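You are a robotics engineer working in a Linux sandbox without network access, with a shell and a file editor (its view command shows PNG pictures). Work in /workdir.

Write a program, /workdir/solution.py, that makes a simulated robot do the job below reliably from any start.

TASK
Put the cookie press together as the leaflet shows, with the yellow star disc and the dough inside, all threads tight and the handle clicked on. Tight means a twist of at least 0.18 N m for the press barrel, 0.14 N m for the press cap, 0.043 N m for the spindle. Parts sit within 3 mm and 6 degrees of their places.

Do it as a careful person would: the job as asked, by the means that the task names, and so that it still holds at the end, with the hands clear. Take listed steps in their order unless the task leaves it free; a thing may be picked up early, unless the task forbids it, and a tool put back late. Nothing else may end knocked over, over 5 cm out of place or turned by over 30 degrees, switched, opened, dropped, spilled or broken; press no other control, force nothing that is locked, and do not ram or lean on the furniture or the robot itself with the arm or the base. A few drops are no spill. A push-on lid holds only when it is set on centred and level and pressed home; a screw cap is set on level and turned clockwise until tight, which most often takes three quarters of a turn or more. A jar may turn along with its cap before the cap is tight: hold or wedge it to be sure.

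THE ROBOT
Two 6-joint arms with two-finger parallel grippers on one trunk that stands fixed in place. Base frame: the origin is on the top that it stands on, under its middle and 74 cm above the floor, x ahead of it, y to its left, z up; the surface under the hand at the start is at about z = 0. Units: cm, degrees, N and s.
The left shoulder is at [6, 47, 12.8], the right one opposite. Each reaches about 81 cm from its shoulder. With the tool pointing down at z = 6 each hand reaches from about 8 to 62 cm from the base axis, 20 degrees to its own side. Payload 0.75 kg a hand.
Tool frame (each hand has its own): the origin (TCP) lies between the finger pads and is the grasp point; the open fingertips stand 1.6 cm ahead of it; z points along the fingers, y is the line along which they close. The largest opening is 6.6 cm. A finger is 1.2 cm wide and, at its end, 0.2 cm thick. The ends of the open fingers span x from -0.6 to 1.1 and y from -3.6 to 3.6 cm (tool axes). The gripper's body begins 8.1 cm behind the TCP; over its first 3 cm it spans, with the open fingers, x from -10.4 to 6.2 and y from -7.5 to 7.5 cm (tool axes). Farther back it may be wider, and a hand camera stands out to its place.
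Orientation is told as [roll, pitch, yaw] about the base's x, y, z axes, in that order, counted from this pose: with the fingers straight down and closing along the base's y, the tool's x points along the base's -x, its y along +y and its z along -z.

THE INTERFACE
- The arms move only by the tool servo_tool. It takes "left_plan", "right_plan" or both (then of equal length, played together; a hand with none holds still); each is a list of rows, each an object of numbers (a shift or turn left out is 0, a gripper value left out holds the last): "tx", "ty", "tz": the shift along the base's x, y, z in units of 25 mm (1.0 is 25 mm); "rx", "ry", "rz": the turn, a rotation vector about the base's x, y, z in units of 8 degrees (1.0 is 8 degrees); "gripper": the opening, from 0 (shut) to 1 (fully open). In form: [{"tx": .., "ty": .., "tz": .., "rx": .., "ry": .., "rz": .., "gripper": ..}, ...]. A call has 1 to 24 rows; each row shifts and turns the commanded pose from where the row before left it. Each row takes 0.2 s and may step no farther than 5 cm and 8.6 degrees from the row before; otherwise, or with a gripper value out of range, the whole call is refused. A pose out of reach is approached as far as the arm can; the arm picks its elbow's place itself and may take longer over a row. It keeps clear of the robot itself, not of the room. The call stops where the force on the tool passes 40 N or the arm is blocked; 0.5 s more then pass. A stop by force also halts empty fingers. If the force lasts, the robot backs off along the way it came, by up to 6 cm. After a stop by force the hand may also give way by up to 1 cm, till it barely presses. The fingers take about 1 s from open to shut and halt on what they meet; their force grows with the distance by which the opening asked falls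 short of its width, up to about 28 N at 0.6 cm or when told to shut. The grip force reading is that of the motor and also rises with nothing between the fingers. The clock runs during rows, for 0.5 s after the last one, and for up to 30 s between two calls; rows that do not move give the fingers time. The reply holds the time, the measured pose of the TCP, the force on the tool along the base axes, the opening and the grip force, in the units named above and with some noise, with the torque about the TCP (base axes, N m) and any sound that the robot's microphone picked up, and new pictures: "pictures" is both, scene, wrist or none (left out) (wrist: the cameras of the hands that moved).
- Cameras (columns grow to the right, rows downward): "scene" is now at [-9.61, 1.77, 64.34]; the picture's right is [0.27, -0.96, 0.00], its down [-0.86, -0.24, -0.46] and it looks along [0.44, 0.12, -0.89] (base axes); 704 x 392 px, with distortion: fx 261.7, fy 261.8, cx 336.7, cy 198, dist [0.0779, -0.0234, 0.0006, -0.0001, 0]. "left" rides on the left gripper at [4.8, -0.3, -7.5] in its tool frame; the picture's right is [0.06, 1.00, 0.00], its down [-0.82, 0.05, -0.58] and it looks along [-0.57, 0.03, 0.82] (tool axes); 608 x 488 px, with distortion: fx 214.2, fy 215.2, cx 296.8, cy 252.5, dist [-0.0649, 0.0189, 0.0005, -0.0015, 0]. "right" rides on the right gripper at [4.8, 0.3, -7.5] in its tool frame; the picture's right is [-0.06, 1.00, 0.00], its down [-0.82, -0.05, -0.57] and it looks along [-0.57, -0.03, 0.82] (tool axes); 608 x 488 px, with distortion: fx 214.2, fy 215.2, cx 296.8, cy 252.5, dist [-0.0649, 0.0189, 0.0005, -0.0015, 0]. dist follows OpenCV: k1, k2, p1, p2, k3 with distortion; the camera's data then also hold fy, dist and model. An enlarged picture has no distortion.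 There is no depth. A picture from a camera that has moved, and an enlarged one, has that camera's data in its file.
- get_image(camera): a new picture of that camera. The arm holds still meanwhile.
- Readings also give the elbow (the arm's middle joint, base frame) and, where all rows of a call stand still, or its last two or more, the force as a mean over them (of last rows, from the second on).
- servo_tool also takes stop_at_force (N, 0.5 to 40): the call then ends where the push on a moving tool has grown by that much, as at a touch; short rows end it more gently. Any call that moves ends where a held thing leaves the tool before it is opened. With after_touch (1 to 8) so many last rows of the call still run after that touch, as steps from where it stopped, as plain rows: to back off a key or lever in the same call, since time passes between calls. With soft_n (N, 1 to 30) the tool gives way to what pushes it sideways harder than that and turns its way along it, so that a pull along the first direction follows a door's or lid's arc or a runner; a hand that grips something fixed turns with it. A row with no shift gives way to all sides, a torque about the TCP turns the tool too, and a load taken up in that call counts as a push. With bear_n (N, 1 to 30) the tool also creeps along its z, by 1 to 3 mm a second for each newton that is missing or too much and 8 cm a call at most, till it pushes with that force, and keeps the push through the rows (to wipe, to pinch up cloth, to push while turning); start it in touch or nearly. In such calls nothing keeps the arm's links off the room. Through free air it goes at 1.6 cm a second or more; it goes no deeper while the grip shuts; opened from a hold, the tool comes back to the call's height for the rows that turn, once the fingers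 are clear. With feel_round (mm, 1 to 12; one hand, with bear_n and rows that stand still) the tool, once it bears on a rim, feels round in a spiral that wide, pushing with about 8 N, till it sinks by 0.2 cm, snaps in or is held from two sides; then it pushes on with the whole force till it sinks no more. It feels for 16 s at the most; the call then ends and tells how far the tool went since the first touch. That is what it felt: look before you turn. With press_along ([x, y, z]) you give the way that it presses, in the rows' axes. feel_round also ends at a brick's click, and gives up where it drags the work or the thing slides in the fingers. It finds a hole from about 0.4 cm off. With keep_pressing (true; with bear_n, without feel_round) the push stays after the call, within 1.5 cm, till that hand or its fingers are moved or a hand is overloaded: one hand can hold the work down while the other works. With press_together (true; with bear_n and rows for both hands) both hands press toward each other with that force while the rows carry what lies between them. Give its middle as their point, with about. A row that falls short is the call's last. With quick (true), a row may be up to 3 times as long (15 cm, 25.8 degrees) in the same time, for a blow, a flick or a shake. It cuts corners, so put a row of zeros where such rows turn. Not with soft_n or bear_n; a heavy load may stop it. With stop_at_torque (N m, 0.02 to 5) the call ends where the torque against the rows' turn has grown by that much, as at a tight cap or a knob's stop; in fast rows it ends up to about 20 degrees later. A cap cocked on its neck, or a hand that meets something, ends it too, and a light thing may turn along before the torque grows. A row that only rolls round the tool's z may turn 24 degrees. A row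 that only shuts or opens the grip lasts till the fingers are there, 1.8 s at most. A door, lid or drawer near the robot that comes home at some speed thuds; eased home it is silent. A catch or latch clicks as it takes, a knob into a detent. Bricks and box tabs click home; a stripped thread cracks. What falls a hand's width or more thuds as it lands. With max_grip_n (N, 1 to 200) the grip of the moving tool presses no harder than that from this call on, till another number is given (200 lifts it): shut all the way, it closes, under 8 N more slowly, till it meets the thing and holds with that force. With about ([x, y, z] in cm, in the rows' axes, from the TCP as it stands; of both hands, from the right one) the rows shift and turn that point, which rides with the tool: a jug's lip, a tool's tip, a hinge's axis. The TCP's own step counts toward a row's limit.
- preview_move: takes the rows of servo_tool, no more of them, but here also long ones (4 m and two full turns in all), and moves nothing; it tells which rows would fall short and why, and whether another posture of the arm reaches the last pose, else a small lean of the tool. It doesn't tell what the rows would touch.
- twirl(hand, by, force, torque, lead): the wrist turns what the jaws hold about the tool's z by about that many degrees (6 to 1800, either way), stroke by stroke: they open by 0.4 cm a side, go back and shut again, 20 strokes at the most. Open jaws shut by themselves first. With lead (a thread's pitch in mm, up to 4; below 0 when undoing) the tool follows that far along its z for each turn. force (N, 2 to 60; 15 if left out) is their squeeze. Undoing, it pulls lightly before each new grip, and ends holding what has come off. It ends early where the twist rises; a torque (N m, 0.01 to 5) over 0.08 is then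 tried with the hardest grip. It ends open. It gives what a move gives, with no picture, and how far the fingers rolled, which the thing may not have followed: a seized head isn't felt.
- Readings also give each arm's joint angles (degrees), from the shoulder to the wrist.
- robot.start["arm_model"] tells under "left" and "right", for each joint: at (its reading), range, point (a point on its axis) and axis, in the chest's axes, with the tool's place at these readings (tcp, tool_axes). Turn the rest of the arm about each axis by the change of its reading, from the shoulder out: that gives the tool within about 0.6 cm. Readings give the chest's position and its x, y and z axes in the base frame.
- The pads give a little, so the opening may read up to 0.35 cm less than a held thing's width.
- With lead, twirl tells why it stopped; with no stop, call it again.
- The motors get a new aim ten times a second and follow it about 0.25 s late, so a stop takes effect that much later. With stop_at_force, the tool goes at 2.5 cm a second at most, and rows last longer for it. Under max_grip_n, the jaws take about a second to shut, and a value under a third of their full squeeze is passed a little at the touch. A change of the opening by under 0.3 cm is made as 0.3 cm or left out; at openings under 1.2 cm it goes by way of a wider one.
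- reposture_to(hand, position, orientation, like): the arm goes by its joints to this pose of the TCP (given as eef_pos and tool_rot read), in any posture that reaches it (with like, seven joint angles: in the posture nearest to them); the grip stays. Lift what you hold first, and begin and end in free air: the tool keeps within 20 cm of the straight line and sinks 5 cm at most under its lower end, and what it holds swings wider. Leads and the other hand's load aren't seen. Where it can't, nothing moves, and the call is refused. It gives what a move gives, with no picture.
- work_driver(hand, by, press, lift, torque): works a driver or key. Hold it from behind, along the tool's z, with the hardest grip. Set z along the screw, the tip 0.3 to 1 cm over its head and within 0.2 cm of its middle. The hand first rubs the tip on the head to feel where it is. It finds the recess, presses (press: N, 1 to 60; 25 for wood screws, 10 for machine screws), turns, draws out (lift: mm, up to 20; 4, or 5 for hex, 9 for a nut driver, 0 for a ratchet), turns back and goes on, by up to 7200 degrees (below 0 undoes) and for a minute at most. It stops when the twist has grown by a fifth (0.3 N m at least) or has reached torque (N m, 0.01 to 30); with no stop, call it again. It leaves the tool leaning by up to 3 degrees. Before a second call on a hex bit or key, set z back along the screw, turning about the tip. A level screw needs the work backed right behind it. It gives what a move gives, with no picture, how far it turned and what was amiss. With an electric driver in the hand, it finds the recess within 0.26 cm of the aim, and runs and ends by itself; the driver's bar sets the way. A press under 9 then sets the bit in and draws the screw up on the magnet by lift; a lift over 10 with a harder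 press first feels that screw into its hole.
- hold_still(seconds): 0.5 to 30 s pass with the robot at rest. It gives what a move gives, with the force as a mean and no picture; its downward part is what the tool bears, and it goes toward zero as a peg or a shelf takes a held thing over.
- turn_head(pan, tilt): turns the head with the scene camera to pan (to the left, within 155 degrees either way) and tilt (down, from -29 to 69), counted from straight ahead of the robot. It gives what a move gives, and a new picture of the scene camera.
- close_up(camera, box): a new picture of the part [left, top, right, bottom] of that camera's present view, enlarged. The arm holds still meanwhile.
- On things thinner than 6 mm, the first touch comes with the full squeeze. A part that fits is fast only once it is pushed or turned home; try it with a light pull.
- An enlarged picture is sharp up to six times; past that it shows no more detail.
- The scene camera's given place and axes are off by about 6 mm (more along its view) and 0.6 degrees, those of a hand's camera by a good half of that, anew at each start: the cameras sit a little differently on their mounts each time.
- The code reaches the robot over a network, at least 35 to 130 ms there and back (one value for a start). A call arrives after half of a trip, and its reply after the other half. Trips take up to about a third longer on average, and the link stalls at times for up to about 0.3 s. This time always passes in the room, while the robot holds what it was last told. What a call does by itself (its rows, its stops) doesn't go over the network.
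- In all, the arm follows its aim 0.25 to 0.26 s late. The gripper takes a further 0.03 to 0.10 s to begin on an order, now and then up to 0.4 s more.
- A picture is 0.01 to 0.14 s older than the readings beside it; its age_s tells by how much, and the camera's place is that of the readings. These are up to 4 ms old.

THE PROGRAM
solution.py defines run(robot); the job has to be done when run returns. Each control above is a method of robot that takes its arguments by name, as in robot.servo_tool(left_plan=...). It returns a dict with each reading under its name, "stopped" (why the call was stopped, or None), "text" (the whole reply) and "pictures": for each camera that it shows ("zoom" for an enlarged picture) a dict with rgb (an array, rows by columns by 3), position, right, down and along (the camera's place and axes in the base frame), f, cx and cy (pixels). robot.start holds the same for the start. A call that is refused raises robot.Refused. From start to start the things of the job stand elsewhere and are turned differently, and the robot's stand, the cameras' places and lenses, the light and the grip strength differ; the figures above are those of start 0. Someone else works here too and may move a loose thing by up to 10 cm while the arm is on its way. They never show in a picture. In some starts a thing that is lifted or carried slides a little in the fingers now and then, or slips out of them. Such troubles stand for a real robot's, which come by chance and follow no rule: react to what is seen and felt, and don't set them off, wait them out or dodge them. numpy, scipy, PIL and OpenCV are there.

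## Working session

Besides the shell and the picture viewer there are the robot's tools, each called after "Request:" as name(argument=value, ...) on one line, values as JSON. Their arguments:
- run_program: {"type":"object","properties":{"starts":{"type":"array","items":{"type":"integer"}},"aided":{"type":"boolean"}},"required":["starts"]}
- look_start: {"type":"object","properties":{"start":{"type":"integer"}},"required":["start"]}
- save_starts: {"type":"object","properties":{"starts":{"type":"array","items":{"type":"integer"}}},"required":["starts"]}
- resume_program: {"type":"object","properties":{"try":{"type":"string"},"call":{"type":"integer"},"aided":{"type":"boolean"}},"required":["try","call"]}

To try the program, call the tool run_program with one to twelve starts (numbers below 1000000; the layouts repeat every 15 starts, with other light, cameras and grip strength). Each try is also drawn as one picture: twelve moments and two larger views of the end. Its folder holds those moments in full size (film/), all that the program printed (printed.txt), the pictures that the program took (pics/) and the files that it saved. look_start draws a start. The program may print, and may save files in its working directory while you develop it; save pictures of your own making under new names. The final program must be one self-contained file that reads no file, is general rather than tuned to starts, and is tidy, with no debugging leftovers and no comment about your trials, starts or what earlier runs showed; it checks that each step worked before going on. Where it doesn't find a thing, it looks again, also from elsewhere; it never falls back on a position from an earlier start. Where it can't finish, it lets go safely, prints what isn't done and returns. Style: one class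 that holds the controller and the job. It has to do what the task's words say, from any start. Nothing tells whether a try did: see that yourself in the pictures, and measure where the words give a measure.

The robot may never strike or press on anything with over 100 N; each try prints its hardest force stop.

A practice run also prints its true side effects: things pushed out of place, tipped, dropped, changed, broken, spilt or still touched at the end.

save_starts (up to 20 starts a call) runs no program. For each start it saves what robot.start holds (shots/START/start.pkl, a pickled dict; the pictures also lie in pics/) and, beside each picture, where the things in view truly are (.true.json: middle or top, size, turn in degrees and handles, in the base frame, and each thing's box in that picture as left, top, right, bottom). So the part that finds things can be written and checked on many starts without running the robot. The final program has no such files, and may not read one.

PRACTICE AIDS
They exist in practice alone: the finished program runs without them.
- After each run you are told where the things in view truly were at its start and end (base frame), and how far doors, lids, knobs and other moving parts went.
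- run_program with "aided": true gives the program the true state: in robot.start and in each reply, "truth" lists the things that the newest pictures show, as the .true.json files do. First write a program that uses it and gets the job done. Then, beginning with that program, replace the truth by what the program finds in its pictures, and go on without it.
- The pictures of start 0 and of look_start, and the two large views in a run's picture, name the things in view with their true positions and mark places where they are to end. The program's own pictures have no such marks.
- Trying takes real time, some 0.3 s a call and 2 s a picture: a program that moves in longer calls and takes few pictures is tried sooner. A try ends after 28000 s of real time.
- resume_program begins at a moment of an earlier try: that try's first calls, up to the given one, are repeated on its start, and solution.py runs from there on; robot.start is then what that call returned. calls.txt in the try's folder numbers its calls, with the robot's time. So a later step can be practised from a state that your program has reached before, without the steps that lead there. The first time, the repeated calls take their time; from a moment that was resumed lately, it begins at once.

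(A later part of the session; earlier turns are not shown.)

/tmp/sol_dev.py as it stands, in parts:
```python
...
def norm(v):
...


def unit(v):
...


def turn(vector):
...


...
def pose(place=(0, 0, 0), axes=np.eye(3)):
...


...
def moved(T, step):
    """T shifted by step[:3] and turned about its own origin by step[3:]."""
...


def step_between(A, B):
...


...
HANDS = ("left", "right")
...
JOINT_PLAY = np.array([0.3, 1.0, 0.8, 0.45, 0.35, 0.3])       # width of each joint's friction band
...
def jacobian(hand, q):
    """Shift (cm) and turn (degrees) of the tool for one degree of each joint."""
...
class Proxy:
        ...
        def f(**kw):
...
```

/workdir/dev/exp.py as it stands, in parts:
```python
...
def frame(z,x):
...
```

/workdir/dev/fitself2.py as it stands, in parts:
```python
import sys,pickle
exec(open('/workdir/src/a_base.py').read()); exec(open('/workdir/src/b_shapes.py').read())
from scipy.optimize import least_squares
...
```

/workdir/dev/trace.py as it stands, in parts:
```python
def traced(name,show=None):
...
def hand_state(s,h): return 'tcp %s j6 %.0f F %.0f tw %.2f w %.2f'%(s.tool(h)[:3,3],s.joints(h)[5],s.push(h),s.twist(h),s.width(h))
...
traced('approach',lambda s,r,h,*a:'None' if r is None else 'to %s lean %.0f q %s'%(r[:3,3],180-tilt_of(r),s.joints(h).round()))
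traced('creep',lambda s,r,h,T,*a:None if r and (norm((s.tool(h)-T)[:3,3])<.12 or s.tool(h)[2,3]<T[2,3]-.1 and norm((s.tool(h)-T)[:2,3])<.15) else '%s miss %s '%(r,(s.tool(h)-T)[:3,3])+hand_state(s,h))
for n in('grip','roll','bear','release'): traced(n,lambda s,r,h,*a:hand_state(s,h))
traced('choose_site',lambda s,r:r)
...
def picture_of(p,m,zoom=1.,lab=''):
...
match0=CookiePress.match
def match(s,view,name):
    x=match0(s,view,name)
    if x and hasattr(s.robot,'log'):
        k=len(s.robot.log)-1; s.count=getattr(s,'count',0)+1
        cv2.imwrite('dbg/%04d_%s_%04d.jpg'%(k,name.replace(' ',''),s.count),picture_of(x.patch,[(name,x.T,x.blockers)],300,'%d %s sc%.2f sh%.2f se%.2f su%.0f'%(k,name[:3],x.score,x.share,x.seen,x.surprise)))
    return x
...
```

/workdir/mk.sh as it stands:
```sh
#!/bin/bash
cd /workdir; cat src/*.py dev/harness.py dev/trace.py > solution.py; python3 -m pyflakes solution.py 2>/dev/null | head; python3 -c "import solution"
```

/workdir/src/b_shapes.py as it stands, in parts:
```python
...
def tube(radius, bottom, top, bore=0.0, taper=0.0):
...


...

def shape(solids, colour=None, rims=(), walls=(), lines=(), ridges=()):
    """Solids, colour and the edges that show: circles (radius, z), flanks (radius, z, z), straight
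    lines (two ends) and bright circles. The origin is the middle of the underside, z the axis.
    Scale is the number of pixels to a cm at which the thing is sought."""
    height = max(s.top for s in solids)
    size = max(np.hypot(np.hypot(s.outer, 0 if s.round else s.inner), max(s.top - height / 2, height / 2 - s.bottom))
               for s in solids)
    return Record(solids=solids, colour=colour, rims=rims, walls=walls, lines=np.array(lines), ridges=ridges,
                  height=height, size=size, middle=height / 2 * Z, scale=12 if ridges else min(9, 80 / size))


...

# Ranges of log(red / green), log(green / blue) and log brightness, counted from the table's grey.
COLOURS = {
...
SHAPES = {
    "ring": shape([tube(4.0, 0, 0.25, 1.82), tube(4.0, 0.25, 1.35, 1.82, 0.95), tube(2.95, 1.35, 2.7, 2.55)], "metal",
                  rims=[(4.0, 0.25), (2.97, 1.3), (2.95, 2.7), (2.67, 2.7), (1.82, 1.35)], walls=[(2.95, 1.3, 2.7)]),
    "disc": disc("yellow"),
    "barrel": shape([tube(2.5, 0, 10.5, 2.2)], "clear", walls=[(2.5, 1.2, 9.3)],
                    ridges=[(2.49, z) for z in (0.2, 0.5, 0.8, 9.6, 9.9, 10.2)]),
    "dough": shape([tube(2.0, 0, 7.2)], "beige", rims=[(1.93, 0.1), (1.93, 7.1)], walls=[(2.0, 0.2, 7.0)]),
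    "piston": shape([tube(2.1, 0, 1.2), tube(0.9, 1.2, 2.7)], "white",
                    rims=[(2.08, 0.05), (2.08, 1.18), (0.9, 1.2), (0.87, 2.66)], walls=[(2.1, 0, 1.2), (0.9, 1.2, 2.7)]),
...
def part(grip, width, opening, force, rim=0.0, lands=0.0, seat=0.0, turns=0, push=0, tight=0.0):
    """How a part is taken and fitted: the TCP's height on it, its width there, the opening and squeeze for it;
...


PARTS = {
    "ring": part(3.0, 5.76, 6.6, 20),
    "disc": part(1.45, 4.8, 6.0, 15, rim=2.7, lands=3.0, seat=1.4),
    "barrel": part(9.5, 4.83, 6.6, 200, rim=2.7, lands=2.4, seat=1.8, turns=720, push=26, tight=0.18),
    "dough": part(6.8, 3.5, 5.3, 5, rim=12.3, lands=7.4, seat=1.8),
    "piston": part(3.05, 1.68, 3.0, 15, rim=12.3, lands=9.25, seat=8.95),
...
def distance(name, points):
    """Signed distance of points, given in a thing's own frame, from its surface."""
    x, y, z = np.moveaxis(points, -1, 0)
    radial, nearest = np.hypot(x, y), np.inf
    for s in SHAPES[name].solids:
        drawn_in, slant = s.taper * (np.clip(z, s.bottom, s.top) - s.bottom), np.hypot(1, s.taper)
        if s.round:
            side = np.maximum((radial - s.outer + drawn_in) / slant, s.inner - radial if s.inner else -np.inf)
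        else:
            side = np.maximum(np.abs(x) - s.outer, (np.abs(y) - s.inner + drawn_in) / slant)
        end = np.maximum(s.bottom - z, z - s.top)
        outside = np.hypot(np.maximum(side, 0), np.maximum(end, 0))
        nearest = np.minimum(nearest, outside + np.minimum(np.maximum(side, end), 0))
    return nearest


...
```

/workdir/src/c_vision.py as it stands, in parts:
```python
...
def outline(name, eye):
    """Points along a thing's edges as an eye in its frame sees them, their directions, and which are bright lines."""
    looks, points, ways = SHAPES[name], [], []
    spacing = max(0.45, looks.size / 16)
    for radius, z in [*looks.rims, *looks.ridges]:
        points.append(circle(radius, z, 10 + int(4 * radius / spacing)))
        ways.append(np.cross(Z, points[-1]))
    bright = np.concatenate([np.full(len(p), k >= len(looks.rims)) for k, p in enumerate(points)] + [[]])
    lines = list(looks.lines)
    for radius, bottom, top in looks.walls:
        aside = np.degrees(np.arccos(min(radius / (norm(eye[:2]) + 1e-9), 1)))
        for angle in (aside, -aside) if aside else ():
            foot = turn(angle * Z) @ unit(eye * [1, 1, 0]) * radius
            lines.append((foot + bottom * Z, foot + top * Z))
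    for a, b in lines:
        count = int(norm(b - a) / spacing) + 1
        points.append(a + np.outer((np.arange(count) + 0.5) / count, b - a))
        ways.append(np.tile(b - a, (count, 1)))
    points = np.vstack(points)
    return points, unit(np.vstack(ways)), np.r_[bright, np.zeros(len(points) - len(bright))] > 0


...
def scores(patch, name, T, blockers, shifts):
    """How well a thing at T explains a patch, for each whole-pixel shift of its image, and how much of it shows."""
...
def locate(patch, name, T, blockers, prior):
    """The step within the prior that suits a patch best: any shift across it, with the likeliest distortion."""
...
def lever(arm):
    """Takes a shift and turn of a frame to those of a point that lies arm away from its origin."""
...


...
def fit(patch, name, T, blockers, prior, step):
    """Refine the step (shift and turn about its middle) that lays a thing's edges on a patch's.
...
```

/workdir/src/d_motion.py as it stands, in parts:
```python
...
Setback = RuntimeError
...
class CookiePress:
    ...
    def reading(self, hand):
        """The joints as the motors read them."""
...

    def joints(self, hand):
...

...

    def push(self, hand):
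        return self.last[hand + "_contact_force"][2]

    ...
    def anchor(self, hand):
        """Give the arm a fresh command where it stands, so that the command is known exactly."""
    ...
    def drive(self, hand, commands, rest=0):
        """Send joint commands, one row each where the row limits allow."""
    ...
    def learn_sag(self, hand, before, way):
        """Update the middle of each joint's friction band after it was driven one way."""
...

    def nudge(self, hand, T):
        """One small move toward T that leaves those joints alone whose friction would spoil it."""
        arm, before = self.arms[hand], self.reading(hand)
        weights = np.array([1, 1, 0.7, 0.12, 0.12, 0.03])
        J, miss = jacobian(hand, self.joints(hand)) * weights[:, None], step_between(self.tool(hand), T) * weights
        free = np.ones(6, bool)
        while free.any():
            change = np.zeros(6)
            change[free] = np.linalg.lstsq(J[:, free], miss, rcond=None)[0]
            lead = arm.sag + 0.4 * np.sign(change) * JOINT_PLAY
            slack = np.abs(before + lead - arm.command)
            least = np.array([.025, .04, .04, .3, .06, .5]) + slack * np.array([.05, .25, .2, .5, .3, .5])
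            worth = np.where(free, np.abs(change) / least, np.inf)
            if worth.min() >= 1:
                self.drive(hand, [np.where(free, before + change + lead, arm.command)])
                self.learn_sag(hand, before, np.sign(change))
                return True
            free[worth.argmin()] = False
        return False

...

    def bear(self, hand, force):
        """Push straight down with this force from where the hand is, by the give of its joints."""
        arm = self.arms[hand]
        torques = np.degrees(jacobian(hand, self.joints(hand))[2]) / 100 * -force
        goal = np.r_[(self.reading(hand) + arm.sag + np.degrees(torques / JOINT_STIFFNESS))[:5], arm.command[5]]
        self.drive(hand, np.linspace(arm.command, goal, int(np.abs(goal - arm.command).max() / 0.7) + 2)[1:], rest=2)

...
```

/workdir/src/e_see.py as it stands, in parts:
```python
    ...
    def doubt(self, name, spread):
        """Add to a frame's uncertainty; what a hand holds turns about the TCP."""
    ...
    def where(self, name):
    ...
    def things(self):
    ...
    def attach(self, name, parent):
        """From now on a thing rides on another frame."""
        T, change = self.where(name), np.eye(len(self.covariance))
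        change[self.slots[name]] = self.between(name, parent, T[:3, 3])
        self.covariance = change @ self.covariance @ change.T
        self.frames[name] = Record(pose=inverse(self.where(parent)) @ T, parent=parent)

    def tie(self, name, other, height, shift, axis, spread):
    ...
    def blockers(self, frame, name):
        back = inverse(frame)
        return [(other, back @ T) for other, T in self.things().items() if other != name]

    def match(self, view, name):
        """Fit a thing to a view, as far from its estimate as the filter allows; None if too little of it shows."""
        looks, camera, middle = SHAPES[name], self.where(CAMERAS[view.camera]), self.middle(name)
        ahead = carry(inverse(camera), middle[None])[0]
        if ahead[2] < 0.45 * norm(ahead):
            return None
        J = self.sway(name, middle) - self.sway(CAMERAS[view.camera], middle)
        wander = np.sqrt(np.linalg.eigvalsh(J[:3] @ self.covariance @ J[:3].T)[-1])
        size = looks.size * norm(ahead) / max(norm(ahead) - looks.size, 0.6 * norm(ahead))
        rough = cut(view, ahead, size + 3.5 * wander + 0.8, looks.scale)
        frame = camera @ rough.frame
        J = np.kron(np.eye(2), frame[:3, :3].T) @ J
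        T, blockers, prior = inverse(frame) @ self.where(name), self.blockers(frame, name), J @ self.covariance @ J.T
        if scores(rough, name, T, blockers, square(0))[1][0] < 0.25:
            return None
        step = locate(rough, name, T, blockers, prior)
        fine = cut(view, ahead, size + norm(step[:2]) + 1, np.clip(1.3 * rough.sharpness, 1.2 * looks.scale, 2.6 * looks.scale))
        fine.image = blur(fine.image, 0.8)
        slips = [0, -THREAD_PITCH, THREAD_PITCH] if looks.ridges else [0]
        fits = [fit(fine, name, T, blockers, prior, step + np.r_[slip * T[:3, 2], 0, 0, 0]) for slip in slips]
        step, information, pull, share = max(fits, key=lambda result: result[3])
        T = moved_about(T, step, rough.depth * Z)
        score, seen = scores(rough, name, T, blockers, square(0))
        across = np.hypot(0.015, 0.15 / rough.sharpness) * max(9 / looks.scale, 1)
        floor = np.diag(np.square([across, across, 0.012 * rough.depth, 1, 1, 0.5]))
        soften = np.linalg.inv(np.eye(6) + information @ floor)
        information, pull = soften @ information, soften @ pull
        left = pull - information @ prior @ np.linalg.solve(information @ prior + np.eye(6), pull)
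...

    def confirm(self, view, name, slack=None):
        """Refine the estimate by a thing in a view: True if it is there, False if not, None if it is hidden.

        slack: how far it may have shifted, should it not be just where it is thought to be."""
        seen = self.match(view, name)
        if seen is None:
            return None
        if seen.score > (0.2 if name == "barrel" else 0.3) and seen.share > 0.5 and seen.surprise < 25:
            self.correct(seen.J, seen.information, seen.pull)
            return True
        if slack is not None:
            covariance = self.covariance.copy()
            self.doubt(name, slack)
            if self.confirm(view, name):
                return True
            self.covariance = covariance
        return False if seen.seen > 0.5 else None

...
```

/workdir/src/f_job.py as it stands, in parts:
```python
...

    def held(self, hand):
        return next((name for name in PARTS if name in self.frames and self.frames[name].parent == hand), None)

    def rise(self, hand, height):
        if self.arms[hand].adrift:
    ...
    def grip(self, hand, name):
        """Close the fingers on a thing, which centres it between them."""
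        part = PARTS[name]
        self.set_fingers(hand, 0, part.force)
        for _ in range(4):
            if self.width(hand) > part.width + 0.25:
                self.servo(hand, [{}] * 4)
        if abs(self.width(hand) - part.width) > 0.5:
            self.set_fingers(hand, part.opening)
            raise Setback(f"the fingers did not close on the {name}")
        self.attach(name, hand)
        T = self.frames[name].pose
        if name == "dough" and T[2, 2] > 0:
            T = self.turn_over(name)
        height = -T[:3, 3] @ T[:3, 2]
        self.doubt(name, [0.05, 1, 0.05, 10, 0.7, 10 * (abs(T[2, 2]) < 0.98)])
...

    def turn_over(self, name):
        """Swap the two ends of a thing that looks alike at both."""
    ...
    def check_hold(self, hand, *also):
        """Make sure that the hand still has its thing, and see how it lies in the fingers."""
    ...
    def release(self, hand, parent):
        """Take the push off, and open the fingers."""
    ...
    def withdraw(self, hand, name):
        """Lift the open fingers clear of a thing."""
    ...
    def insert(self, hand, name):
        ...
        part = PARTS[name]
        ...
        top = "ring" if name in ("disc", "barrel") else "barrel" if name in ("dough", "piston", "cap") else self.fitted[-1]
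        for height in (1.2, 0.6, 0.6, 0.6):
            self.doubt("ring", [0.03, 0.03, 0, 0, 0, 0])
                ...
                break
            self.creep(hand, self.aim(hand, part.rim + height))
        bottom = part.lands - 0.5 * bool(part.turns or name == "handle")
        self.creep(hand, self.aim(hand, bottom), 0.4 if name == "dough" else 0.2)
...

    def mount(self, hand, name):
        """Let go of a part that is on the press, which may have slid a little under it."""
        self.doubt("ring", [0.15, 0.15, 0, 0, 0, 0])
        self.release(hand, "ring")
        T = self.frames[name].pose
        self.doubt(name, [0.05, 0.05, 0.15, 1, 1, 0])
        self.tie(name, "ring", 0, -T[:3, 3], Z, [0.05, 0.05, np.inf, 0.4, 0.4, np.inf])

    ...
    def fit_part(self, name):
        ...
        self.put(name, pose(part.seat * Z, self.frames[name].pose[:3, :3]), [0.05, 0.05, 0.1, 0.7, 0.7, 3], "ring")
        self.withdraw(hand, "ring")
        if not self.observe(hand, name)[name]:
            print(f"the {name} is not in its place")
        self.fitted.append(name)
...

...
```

View /workdir/pics/f.png

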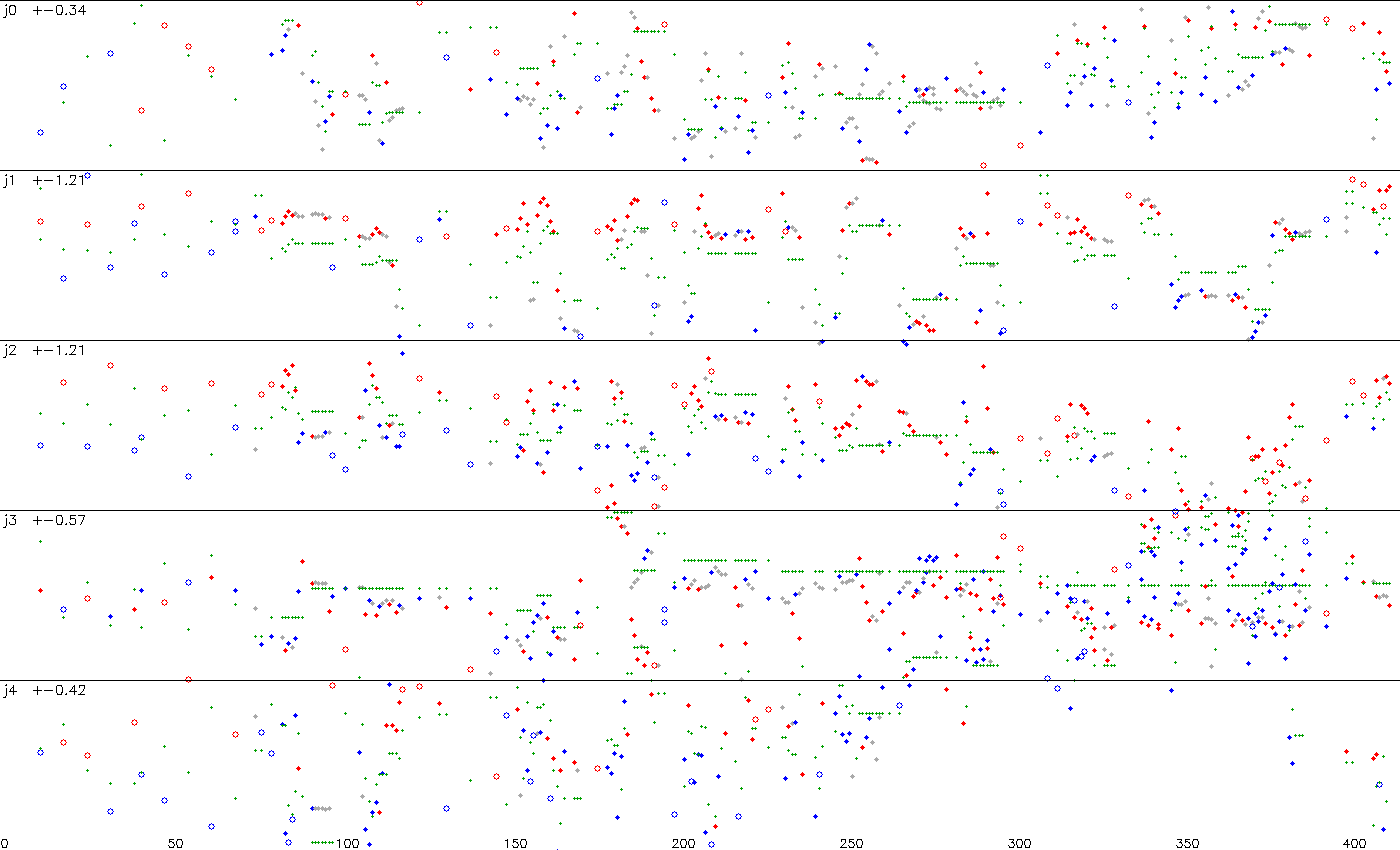

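View /workdir/pics/m.png

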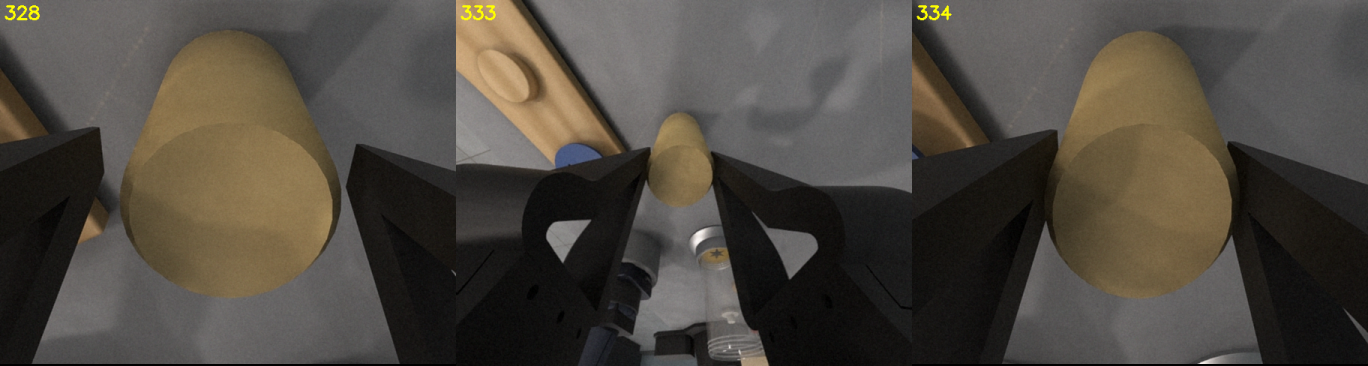

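```bash
cd /workdir; python3 - <<'EOF'
p='src/b_shapes.py'; s=open(p).read()
s=s.replace("def shape(solids, colour=None, rims=(), walls=(), lines=(), ridges=()):","def shape(solids, colour=None, rims=(), walls=(), lines=(), ridges=(), squash=1.0):")
s=s.replace('''    Scale is the number of pixels to a cm at which the thing is sought."""''','''    Squash narrows it along its y. Scale is the number of pixels to a cm at which it is sought."""''')
s=s.replace("height=height, size=size, middle=height / 2 * Z, scale","stretch=np.array([1, squash, 1]), height=height, size=size, middle=height / 2 * Z,\n                  scale")
s=s.replace('''    "dough": shape([tube(2.0, 0, 7.2)], "beige", rims=[(1.93, 0.1), (1.93, 7.1)], walls=[(2.0, 0.2, 7.0)]),
''','''    "dough": dough(1),
    "gripped dough": dough(0.875),
''')
s=s.replace('''# Ranges of log''','''def dough(squash):
    return shape([tube(1.96, 0, 7.2)], "beige", rims=[(1.94, 0.05), (1.94, 7.15)], walls=[(2.0, 0.2, 7.0)], squash=squash)


# Ranges of log''')
s=s.replace("x, y, z = np.moveaxis(points, -1, 0)\n    radial","x, y, z = np.moveaxis(points / SHAPES[name].stretch, -1, 0)\n    radial")
s=s.replace("turns=720, push=26","turns=720, push=23")
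open(p,'w').write(s)

p='src/c_vision.py'; s=open(p).read()
s=s.replace('''    spacing = max(0.45, looks.size / 16)
''','''    spacing, eye = max(0.45, looks.size / 16), eye / looks.stretch
''')
s=s.replace('''    points = np.vstack(points)
    return points, unit(np.vstack(ways)), ''','''    points = np.vstack(points) * looks.stretch
    return points, unit(np.vstack(ways) * looks.stretch), ''')
open(p,'w').write(s)

p='src/e_see.py'; s=open(p).read()
a=s.index('    def match('); b=s.index('    def confirm(')
m=s[a:b]
m=m.replace('''        looks, camera, middle = SHAPES[name], self.where''','''        form = "gripped dough" if name == "dough" and self.frames[name].parent in HANDS else name
        looks, camera, middle = SHAPES[form], self.where''')
for f in('scores(rough, name','locate(rough, name','fit(fine, name'): m=m.replace(f,f.replace('name','form'))
s=s[:a]+m+s[b:]
s=s.replace('''if seen.score > (0.2 if name == "barrel" else 0.3) and seen.share > 0.5 and''','''if seen.score > 0.15 and seen.share > 0.4 and seen.score + seen.share > 0.85 and''')
s=s.replace('''[(other, back @ T) for other, T in self.things().items() if other != name]''','''[("gripped dough" if other == "dough" and self.frames[other].parent in HANDS else other, back @ T)
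                for other, T in self.things().items() if other != name]''')
open(p,'w').write(s)

p='src/d_motion.py'; s=open(p).read()
a=s.index('    def nudge('); b=s.index('    def bear(')
s=s[:a]+'''    def miss(self, hand, T):
        """The step to T, and the Jacobian, both for the point that leads: the fingertips or the held thing's foot."""
        tool, name = self.tool(hand), self.held(hand)
        lead = lever(tool[:3, :3] @ (self.frames[name].pose[:3, 3] if name else Z))
        return lead @ step_between(tool, T), lead @ jacobian(hand, self.joints(hand))

    def nudge(self, hand, T):
        """One small move toward T by those joints whose friction would spoil less than they gain; False if none."""
        arm, before = self.arms[hand], self.reading(hand)
        weights = np.array([1, 1, 0.5, 0.07, 0.07, 0.02])
        miss, J = self.miss(hand, T)
        miss, J = miss * weights, J * weights[:, None]
        free = np.array(list(product((False, True), repeat=6)))
        changes = np.linalg.pinv(J * free[:, None]) @ miss * free
        commands = np.where(free, before + changes + arm.sag + 0.4 * np.sign(changes) * JOINT_PLAY, arm.command)
        spoilt = free * norm(J.T) * (0.02 + 0.3 * np.abs(commands - changes - arm.command))
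        best = np.argmin(norm(changes @ J.T - miss) ** 2 + norm(spoilt) ** 2)
        if best:
            self.drive(hand, [commands[best]])
            self.learn_sag(hand, before, np.sign(changes[best]))
        return best > 0

    def creep(self, hand, T, pace=0.5, within=0.05):
        """Go straight to T in short steps, each corrected by the readings; False if the hand comes down on something."""
        arm, start, pushes = self.arms[hand], self.tool(hand), []
        step = step_between(start, T)
        count = int(norm(step[:3]) / pace) + 1
        sags = [arm.sag] * 2
        for k in range(1, count + 6):
            if k >= count and norm(self.miss(hand, T)[0] * [1, 1, 0.4, 0.05, 0.05, 0]) < within:
                break
            aim = moved(start, step * min(k / count, 1))
            if not self.nudge(hand, aim) and k >= count:
                break
            if pushes and self.tool(hand)[2, 3] > aim[2, 3] + 0.15 and self.push(hand) > max(*pushes, 4) + 5:
                arm.sag = sags[-3]
                return False
            pushes.append(self.push(hand))
            sags.append(arm.sag)
        return True

'''+s[b:]
s=s.replace('''    def push(self, hand):''','''    def held(self, hand):
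        return next((name for name in PARTS if name in self.frames and self.frames[name].parent == hand), None)

    def push(self, hand):''')
open(p,'w').write(s)

p='src/f_job.py'; s=open(p).read()
s=s.replace('''    def held(self, hand):
        return next((name for name in PARTS if name in self.frames and self.frames[name].parent == hand), None)

''','')
s=s.replace('''        T = self.frames[name].pose
        if name == "dough" and T[2, 2] > 0:
            T = self.turn_over(name)
''','''        if name == "dough" and self.frames[name].pose[2, 2] > 0:
            self.turn_over(name)
        T = self.frames[name].pose
        if name == "dough":
            T[:3, :3] = T[:3, :3] @ turn(np.degrees(np.arctan2(-T[1, 0], T[1, 1])) * Z)
''')
s=s.replace('''        self.covariance = change @ self.covariance @ change.T
        return frame.pose
''','''        self.covariance = change @ self.covariance @ change.T
''')
a=s.index('        for height in (1.2, 0.6, 0.6, 0.6):'); b=s.index('        bottom = part.lands')
s=s[:a]+'''        for height in (0.7, 0.25):
            self.doubt("ring", [0.03, 0.03, 0, 0, 0, 0])
            found = self.check_hold(hand, top)
            if not any(found.get(other) for other in ("ring", *self.fitted)):
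                raise Setback("the press is not where it was")
            self.creep(hand, self.aim(hand, part.rim + height), 0.3)
'''+s[b:]
s=s.replace('''        self.doubt("ring", [0.15, 0.15, 0, 0, 0, 0])
        self.release(hand, "ring")
        T = self.frames[name].pose
''','''        self.release(hand, "ring")
        T = self.frames[name].pose
        self.doubt("ring", (0.15 + norm(T[:2, 3])) * np.array([1, 1, 0, 0, 0, 0]))
''')
s=s.replace("        self.withdraw(hand, \"ring\")\n","        self.withdraw(hand, \"ring\")\n        self.anchor(hand)\n")
open(p,'w').write(s)
p='dev/trace.py'; s=open(p).read()
s=s.replace("picture_of(x.patch,[(name,x.T","picture_of(x.patch,[('gripped dough' if name=='dough' and s.frames[name].parent in HANDS else name,x.T")
a=s.index("traced('creep'"); b=s.index("for n in('grip'")
s=s[:a]+"""traced('creep',lambda s,r,h,T,*a:None if r and norm(s.miss(h,T)[0][:2])<.1 and abs(s.miss(h,T)[0][2])<.4 else '%s miss %s '%(r,s.miss(h,T)[0][:5])+hand_state(s,h))
"""+s[b:]
open(p,'w').write(s)
EOF
./mk.sh
```

```text
(no output)
```

Request:
run_program(starts=[2], aided=true)

```text
start 2: the program ran to its end; ended at 400 s after 358 calls; force stops 0; side effects: press barrel is still touched; picture: runs/040_start2/film.png
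truly, at the start (base frame, cm): press foot ring middle [12.8, -2.9, 1.4], turned -146.0 degrees; star disc middle [2.4, 22.5, 2.4], turned -61.0 degrees; dough log middle [12.9, 14.5, 3.6], turned -16.0 degrees; piston middle [12.4, -29.6, 1.4], turned 55.0 degrees; press barrel middle [34.0, 11.2, 2.5], turned 44.0 degrees; press cap middle [19.8, -44.3, 1.3], turned -5.0 degrees; spindle middle [17.2, -16.7, 5.8], turned -82.0 degrees; press handle middle [20.9, -34.4, 1.2], turned -118.0 degrees; leaflet middle [45.7, -30.0, 13.3], turned -81.0 degrees; spindle block middle [17.2, -16.7, 1.8], turned -82.0 degrees; dough saucer middle [20.5, 33.0, 0.4], turned -90.0 degrees; ribbon disc middle [3.7, 14.8, 2.4], turned -41.0 degrees; disc board middle [2.4, 22.5, 1.1], turned -81.0 degrees; flower disc middle [1.2, 30.2, 2.4], turned -81.0 degrees
truly, at the end (base frame, cm): press foot ring middle [12.6, -2.2, 1.4], turned 112.0 degrees; star disc middle [12.7, -2.2, 1.6], turned -2.0 degrees; dough log middle [12.9, 14.5, 3.6], turned -16.0 degrees; piston middle [12.4, -29.6, 1.4], turned 55.0 degrees; press barrel middle [12.7, -2.3, 7.1], turned 63.0 degrees; press cap middle [19.8, -44.3, 1.3], turned -5.0 degrees; spindle middle [17.2, -16.7, 5.8], turned -82.0 degrees; press handle middle [20.9, -34.4, 1.2], turned -118.0 degrees; spindle block middle [17.2, -16.7, 1.8], turned -82.0 degrees; ribbon disc middle [3.7, 14.8, 2.4], turned -41.0 degrees; disc board middle [2.4, 22.5, 1.1], turned -81.0 degrees; leaflet middle [45.7, -30.0, 13.3], turned -81.0 degrees; flower disc middle [1.2, 30.2, 2.4], turned -81.0 degrees; dough saucer middle [20.5, 33.0, 0.4], turned -90.0 degrees
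Traceback (most recent call last): |  1605, in run |  1499, in assemble |  1478, in fit_part | RuntimeError: the barrel does not get tight | 
cpu 53 calls 359
```

```bash
cd /workdir; ls; cat mk.sh; wc -l src/*; cat runs/040_start2/trace.txt | tail -80
```

```text
dbg
dev
mk.sh
pics
runs
shots
solution.py
src
start0
#!/bin/bash
cd /workdir; cat src/*.py dev/harness.py dev/trace.py > solution.py; python3 -m pyflakes solution.py 2>/dev/null | head; python3 -c "import solution"
  159 src/a_base.py
  162 src/b_shapes.py
  259 src/c_vision.py
  283 src/d_motion.py
  260 src/e_see.py
  376 src/f_job.py
 1499 total
#176 observe(left,barrel)  bar+ | barrel err [ 0.32 -0.25 -0.  ] tilt 90.0/90 
#177 grip(left,barrel) tcp [34.37 10.85  2.67] j6 -61 F 2 tw 0.04 w 4.90 
#180 observe(left,barrel)  bar+ | barrel err [ 0.29 -0.25 -0.03] tilt 90.2/90 inhand [-3.48  0.04 -2.47] [-45.37   0.32] 
#180 take(barrel)  
#183 approach(left,2) to [31.91 11.86  5.23] lean 52 q [ -71.   37.   79.   42.   95. -130.] 
#185 observe(left,barrel)  sau+ bar+ | barrel err [ 0.26 -0.16 -0.07] tilt 1.1/1 inhand [-3.48  0.05 -2.45] [-45.43   0.44] 
#198 bear(left,0) tcp [31.8  11.9   5.23] j6 -133 F 1 tw -0.03 w 4.90 
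#199 release(left) tcp [31.76 11.88  5.22] j6 -133 F 2 tw -0.01 w 6.58 
#201 creep(left) True miss [ 0.07 -0.14  0.16 -0.26 -0.16] tcp [31.7  12.01  5.85] j6 -132 F -6 tw 0.03 w 6.58 
#202 set_down(left)  
#205 approach(left,6) to [31.96 12.03  9.5 ] lean 0 q [ -54.   15.   83.    0.   81. -126.] 
#207 observe(left,barrel)  dou+ sau+ bar+ | barrel err [ 0.23 -0.23 -0.05] tilt 0.0/0 
#210 observe(left,barrel)  dou+ sau+ bar+ | barrel err [ 0.21 -0.24 -0.04] tilt 0.0/0 
#225 observe(left,barrel)  dou+ sau+ bar+ | barrel err [ 0.21 -0.24 -0.05] tilt 0.0/0 
#232 grip(left,barrel) tcp [31.95 11.89  9.49] j6 -125 F 1 tw -0.06 w 4.90 
#235 observe(left,barrel)  dou+ bar+ | barrel err [ 0.19 -0.23 -0.02] tilt 1.2/1 inhand [-0.04 -0.   -0.02] [-0.17  0.11] 
#235 take(barrel)  
#237 approach(left,1) to [13.08 -2.97 12.4 ] lean 0 q [ -82.   30.   63.    0.   87. -152.] 
#240 observe(left,ring,barrel)  dis! dou+ rin+ bar+ | ring err [ 0.39 -0.04 -0.04] tilt 0.0/0 | barrel err [-0.03  0.03  0.03] tilt 0.6/1 inhand [-0.03  0.   -0.02] [-0.12  0.14] 
#250 creep(left,0) True miss [ 0.15  0.08 -0.11 -1.32  0.25] tcp [12.88 -3.27 13.  ] j6 -152 F -4 tw -0.02 w 4.90 
#253 observe(left,ring,barrel)  dis! dou+ rin+ bar+ | ring err [ 0.36 -0.01 -0.04] tilt 0.0/0 | barrel err [-0.08  0.05 -0.03] tilt 1.4/1 inhand [-0.03  0.   -0.03] [-0.09  0.16] 
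#261 creep(left,0) True miss [-0.09  0.05  0.24  0.1  -0.18] tcp [13.18 -2.97 12.19] j6 -152 F 6 tw -0.03 w 4.90 
#266 creep(left,0) False miss [-0.01  0.24 -0.79  1.26 -0.14] tcp [13.09 -2.97 12.18] j6 -152 F 20 tw -0.15 w 4.87 
#266 insert(left,barrel)  
#267 bear(left,10) tcp [13.06 -2.97 12.15] j6 -152 F 10 tw -0.06 w 4.87 
#268 roll(left,66,0) tcp [12.76 -2.78 11.71] j6 -87 F 7 tw 0.12 w 4.84 
#269 roll(left,66,0) tcp [13.04 -2.75 11.43] j6 -21 F 5 tw 0.13 w 4.84 
#270 roll(left,66,0) tcp [13.08 -2.71 11.4 ] j6 45 F 6 tw 0.11 w 4.84 
#271 roll(left,66,0) tcp [12.99 -2.7  11.36] j6 111 F 6 tw 0.13 w 4.84 
#272 roll(left,53,0) tcp [12.99 -2.68 11.32] j6 164 F 4 tw 0.09 w 4.84 
#273 bear(left,0) tcp [12.99 -2.68 11.33] j6 165 F -0 tw 0.07 w 4.84 
#274 release(left,ring) tcp [12.98 -2.6  11.31] j6 165 F -2 tw 0.02 w 6.61 
#276 roll(left,-325) tcp [12.87 -2.55 11.13] j6 -159 F -0 tw -0.02 w 6.61 
#278 observe(left,barrel)  dis! rin+ dou+ gre! bar+ | barrel err [ 0.03 -0.01  0.06] tilt 0.7/0 
#285 grip(left,barrel) tcp [12.61 -2.15 11.42] j6 -160 F -0 tw 0.01 w 4.90 
#286 bear(left,23) tcp [12.6  -2.06 11.41] j6 -160 F 15 tw -0.02 w 4.90 
#287 roll(left,66,0) tcp [12.34 -1.99 11.35] j6 -96 F 17 tw 0.24 w 4.90 
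#288 roll(left,66,0) tcp [12.47 -1.98 11.33] j6 -30 F 22 tw 0.14 w 4.90 
#289 roll(left,66,0) tcp [12.51 -1.96 11.3 ] j6 36 F 23 tw 0.19 w 4.90 
#290 roll(left,66,0) tcp [12.54 -1.97 11.28] j6 102 F 23 tw 0.22 w 4.90 
#291 roll(left,62,0) tcp [12.44 -2.08 11.27] j6 164 F 24 tw 0.22 w 4.90 
#292 bear(left,0) tcp [12.43 -2.12 11.28] j6 165 F 2 tw 0.04 w 4.90 
#293 release(left,ring) tcp [12.47 -2.15 11.28] j6 165 F 0 tw 0.03 w 6.61 
#295 roll(left,-325) tcp [12.36 -2.   11.05] j6 -160 F -5 tw 0.01 w 6.61 
#297 observe(left,barrel)  dis! rin+ dou+ gre! bar+ | barrel err [ 0.03  0.04 -0.08] tilt 0.2/0 
#304 grip(left,barrel) tcp [12.38 -2.1  11.32] j6 -159 F -1 tw 0.03 w 4.82 
#305 bear(left,23) tcp [12.42 -2.12 11.28] j6 -159 F 26 tw -0.02 w 4.82 
#306 roll(left,66,0) tcp [12.55 -2.08 11.23] j6 -95 F 26 tw 0.25 w 4.82 
#307 roll(left,66,0) tcp [12.58 -2.08 11.14] j6 -29 F 26 tw 0.18 w 4.82 
#308 roll(left,66,0) tcp [12.6  -2.09 11.07] j6 37 F 24 tw 0.25 w 4.82 
#309 roll(left,66,0) tcp [12.64 -2.1  11.05] j6 103 F 27 tw 0.22 w 4.82 
#310 roll(left,61,0) tcp [12.63 -2.12 11.04] j6 164 F 25 tw 0.26 w 4.82 
#311 bear(left,0) tcp [12.64 -2.2  11.05] j6 165 F 6 tw 0.01 w 4.82 
#312 release(left,ring) tcp [12.64 -2.21 11.05] j6 166 F -1 tw 0.04 w 6.61 
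#314 roll(left,-326) tcp [12.75 -2.37 10.92] j6 -160 F 1 tw -0.03 w 6.61 
#316 observe(left,barrel)  dis! rin+ dou+ gre! bar+ | barrel err [-0.    0.1  -0.14] tilt 0.1/0 
#322 creep(left) True miss [ 0.1  -0.05 -0.1   0.78  0.2 ] tcp [12.5  -2.14 11.31] j6 -160 F -1 tw 0.03 w 6.61 
#323 grip(left,barrel) tcp [12.52 -2.11 11.29] j6 -160 F 1 tw 0.01 w 4.90 
#324 bear(left,23) tcp [12.54 -2.06 11.25] j6 -160 F 20 tw -0.01 w 4.90 
#325 roll(left,66,0) tcp [12.52 -2.04 11.24] j6 -96 F 23 tw 0.26 w 4.90 
#326 roll(left,66,0) tcp [12.49 -2.03 11.22] j6 -30 F 25 tw 0.26 w 4.90 
#327 roll(left,66,0) tcp [12.42 -2.06 11.21] j6 36 F 26 tw 0.22 w 4.90 
#328 roll(left,66,0) tcp [12.45 -2.01 11.18] j6 102 F 19 tw 0.21 w 4.90 
#329 roll(left,62,0) tcp [12.5  -2.   11.13] j6 164 F 21 tw 0.24 w 4.90 
#330 bear(left,0) tcp [12.48 -2.01 11.14] j6 165 F 0 tw 0.03 w 4.90 
#331 release(left,ring) tcp [12.53 -2.   11.14] j6 165 F -2 tw 0.05 w 6.58 
#333 roll(left,-325) tcp [12.63 -1.87 10.96] j6 -160 F -2 tw -0.01 w 6.58 
#335 observe(left,barrel)  dis! rin+ dou+ gre! bar+ | barrel err [-0.02  0.05 -0.08] tilt 0.1/0 
#339 grip(left,barrel) tcp [12.56 -2.08 11.32] j6 -160 F 1 tw 0.00 w 4.87 
#340 bear(left,23) tcp [12.58 -2.07 11.29] j6 -160 F 20 tw -0.03 w 4.87 
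#341 roll(left,66,0) tcp [12.61 -2.09 11.28] j6 -95 F 26 tw 0.17 w 4.87 
#342 roll(left,66,0) tcp [12.59 -2.13 11.24] j6 -29 F 30 tw 0.24 w 4.87 
#343 roll(left,66,0) tcp [12.54 -2.15 11.23] j6 37 F 21 tw 0.19 w 4.87 
#344 roll(left,66,0) tcp [12.56 -2.13 11.17] j6 103 F 21 tw 0.22 w 4.87 
#345 roll(left,61,0) tcp [12.6  -2.14 11.15] j6 163 F 29 tw 0.23 w 4.87 
#346 bear(left,0) tcp [12.59 -2.18 11.16] j6 165 F 4 tw 0.07 w 4.87 
#347 release(left,ring) tcp [12.63 -2.22 11.18] j6 165 F 1 tw 0.04 w 6.58 
#349 roll(left,-325) tcp [12.69 -2.2  11.06] j6 -159 F -1 tw 0.01 w 6.58 
#351 observe(left,barrel)  dis! rin+ dou+ gre! bar+ | barrel err [-0.1   0.01 -0.11] tilt 0.2/0 
#358 grip(left,barrel) tcp [12.63 -2.24 11.33] j6 -159 F -1 tw -0.02 w 4.84 
```

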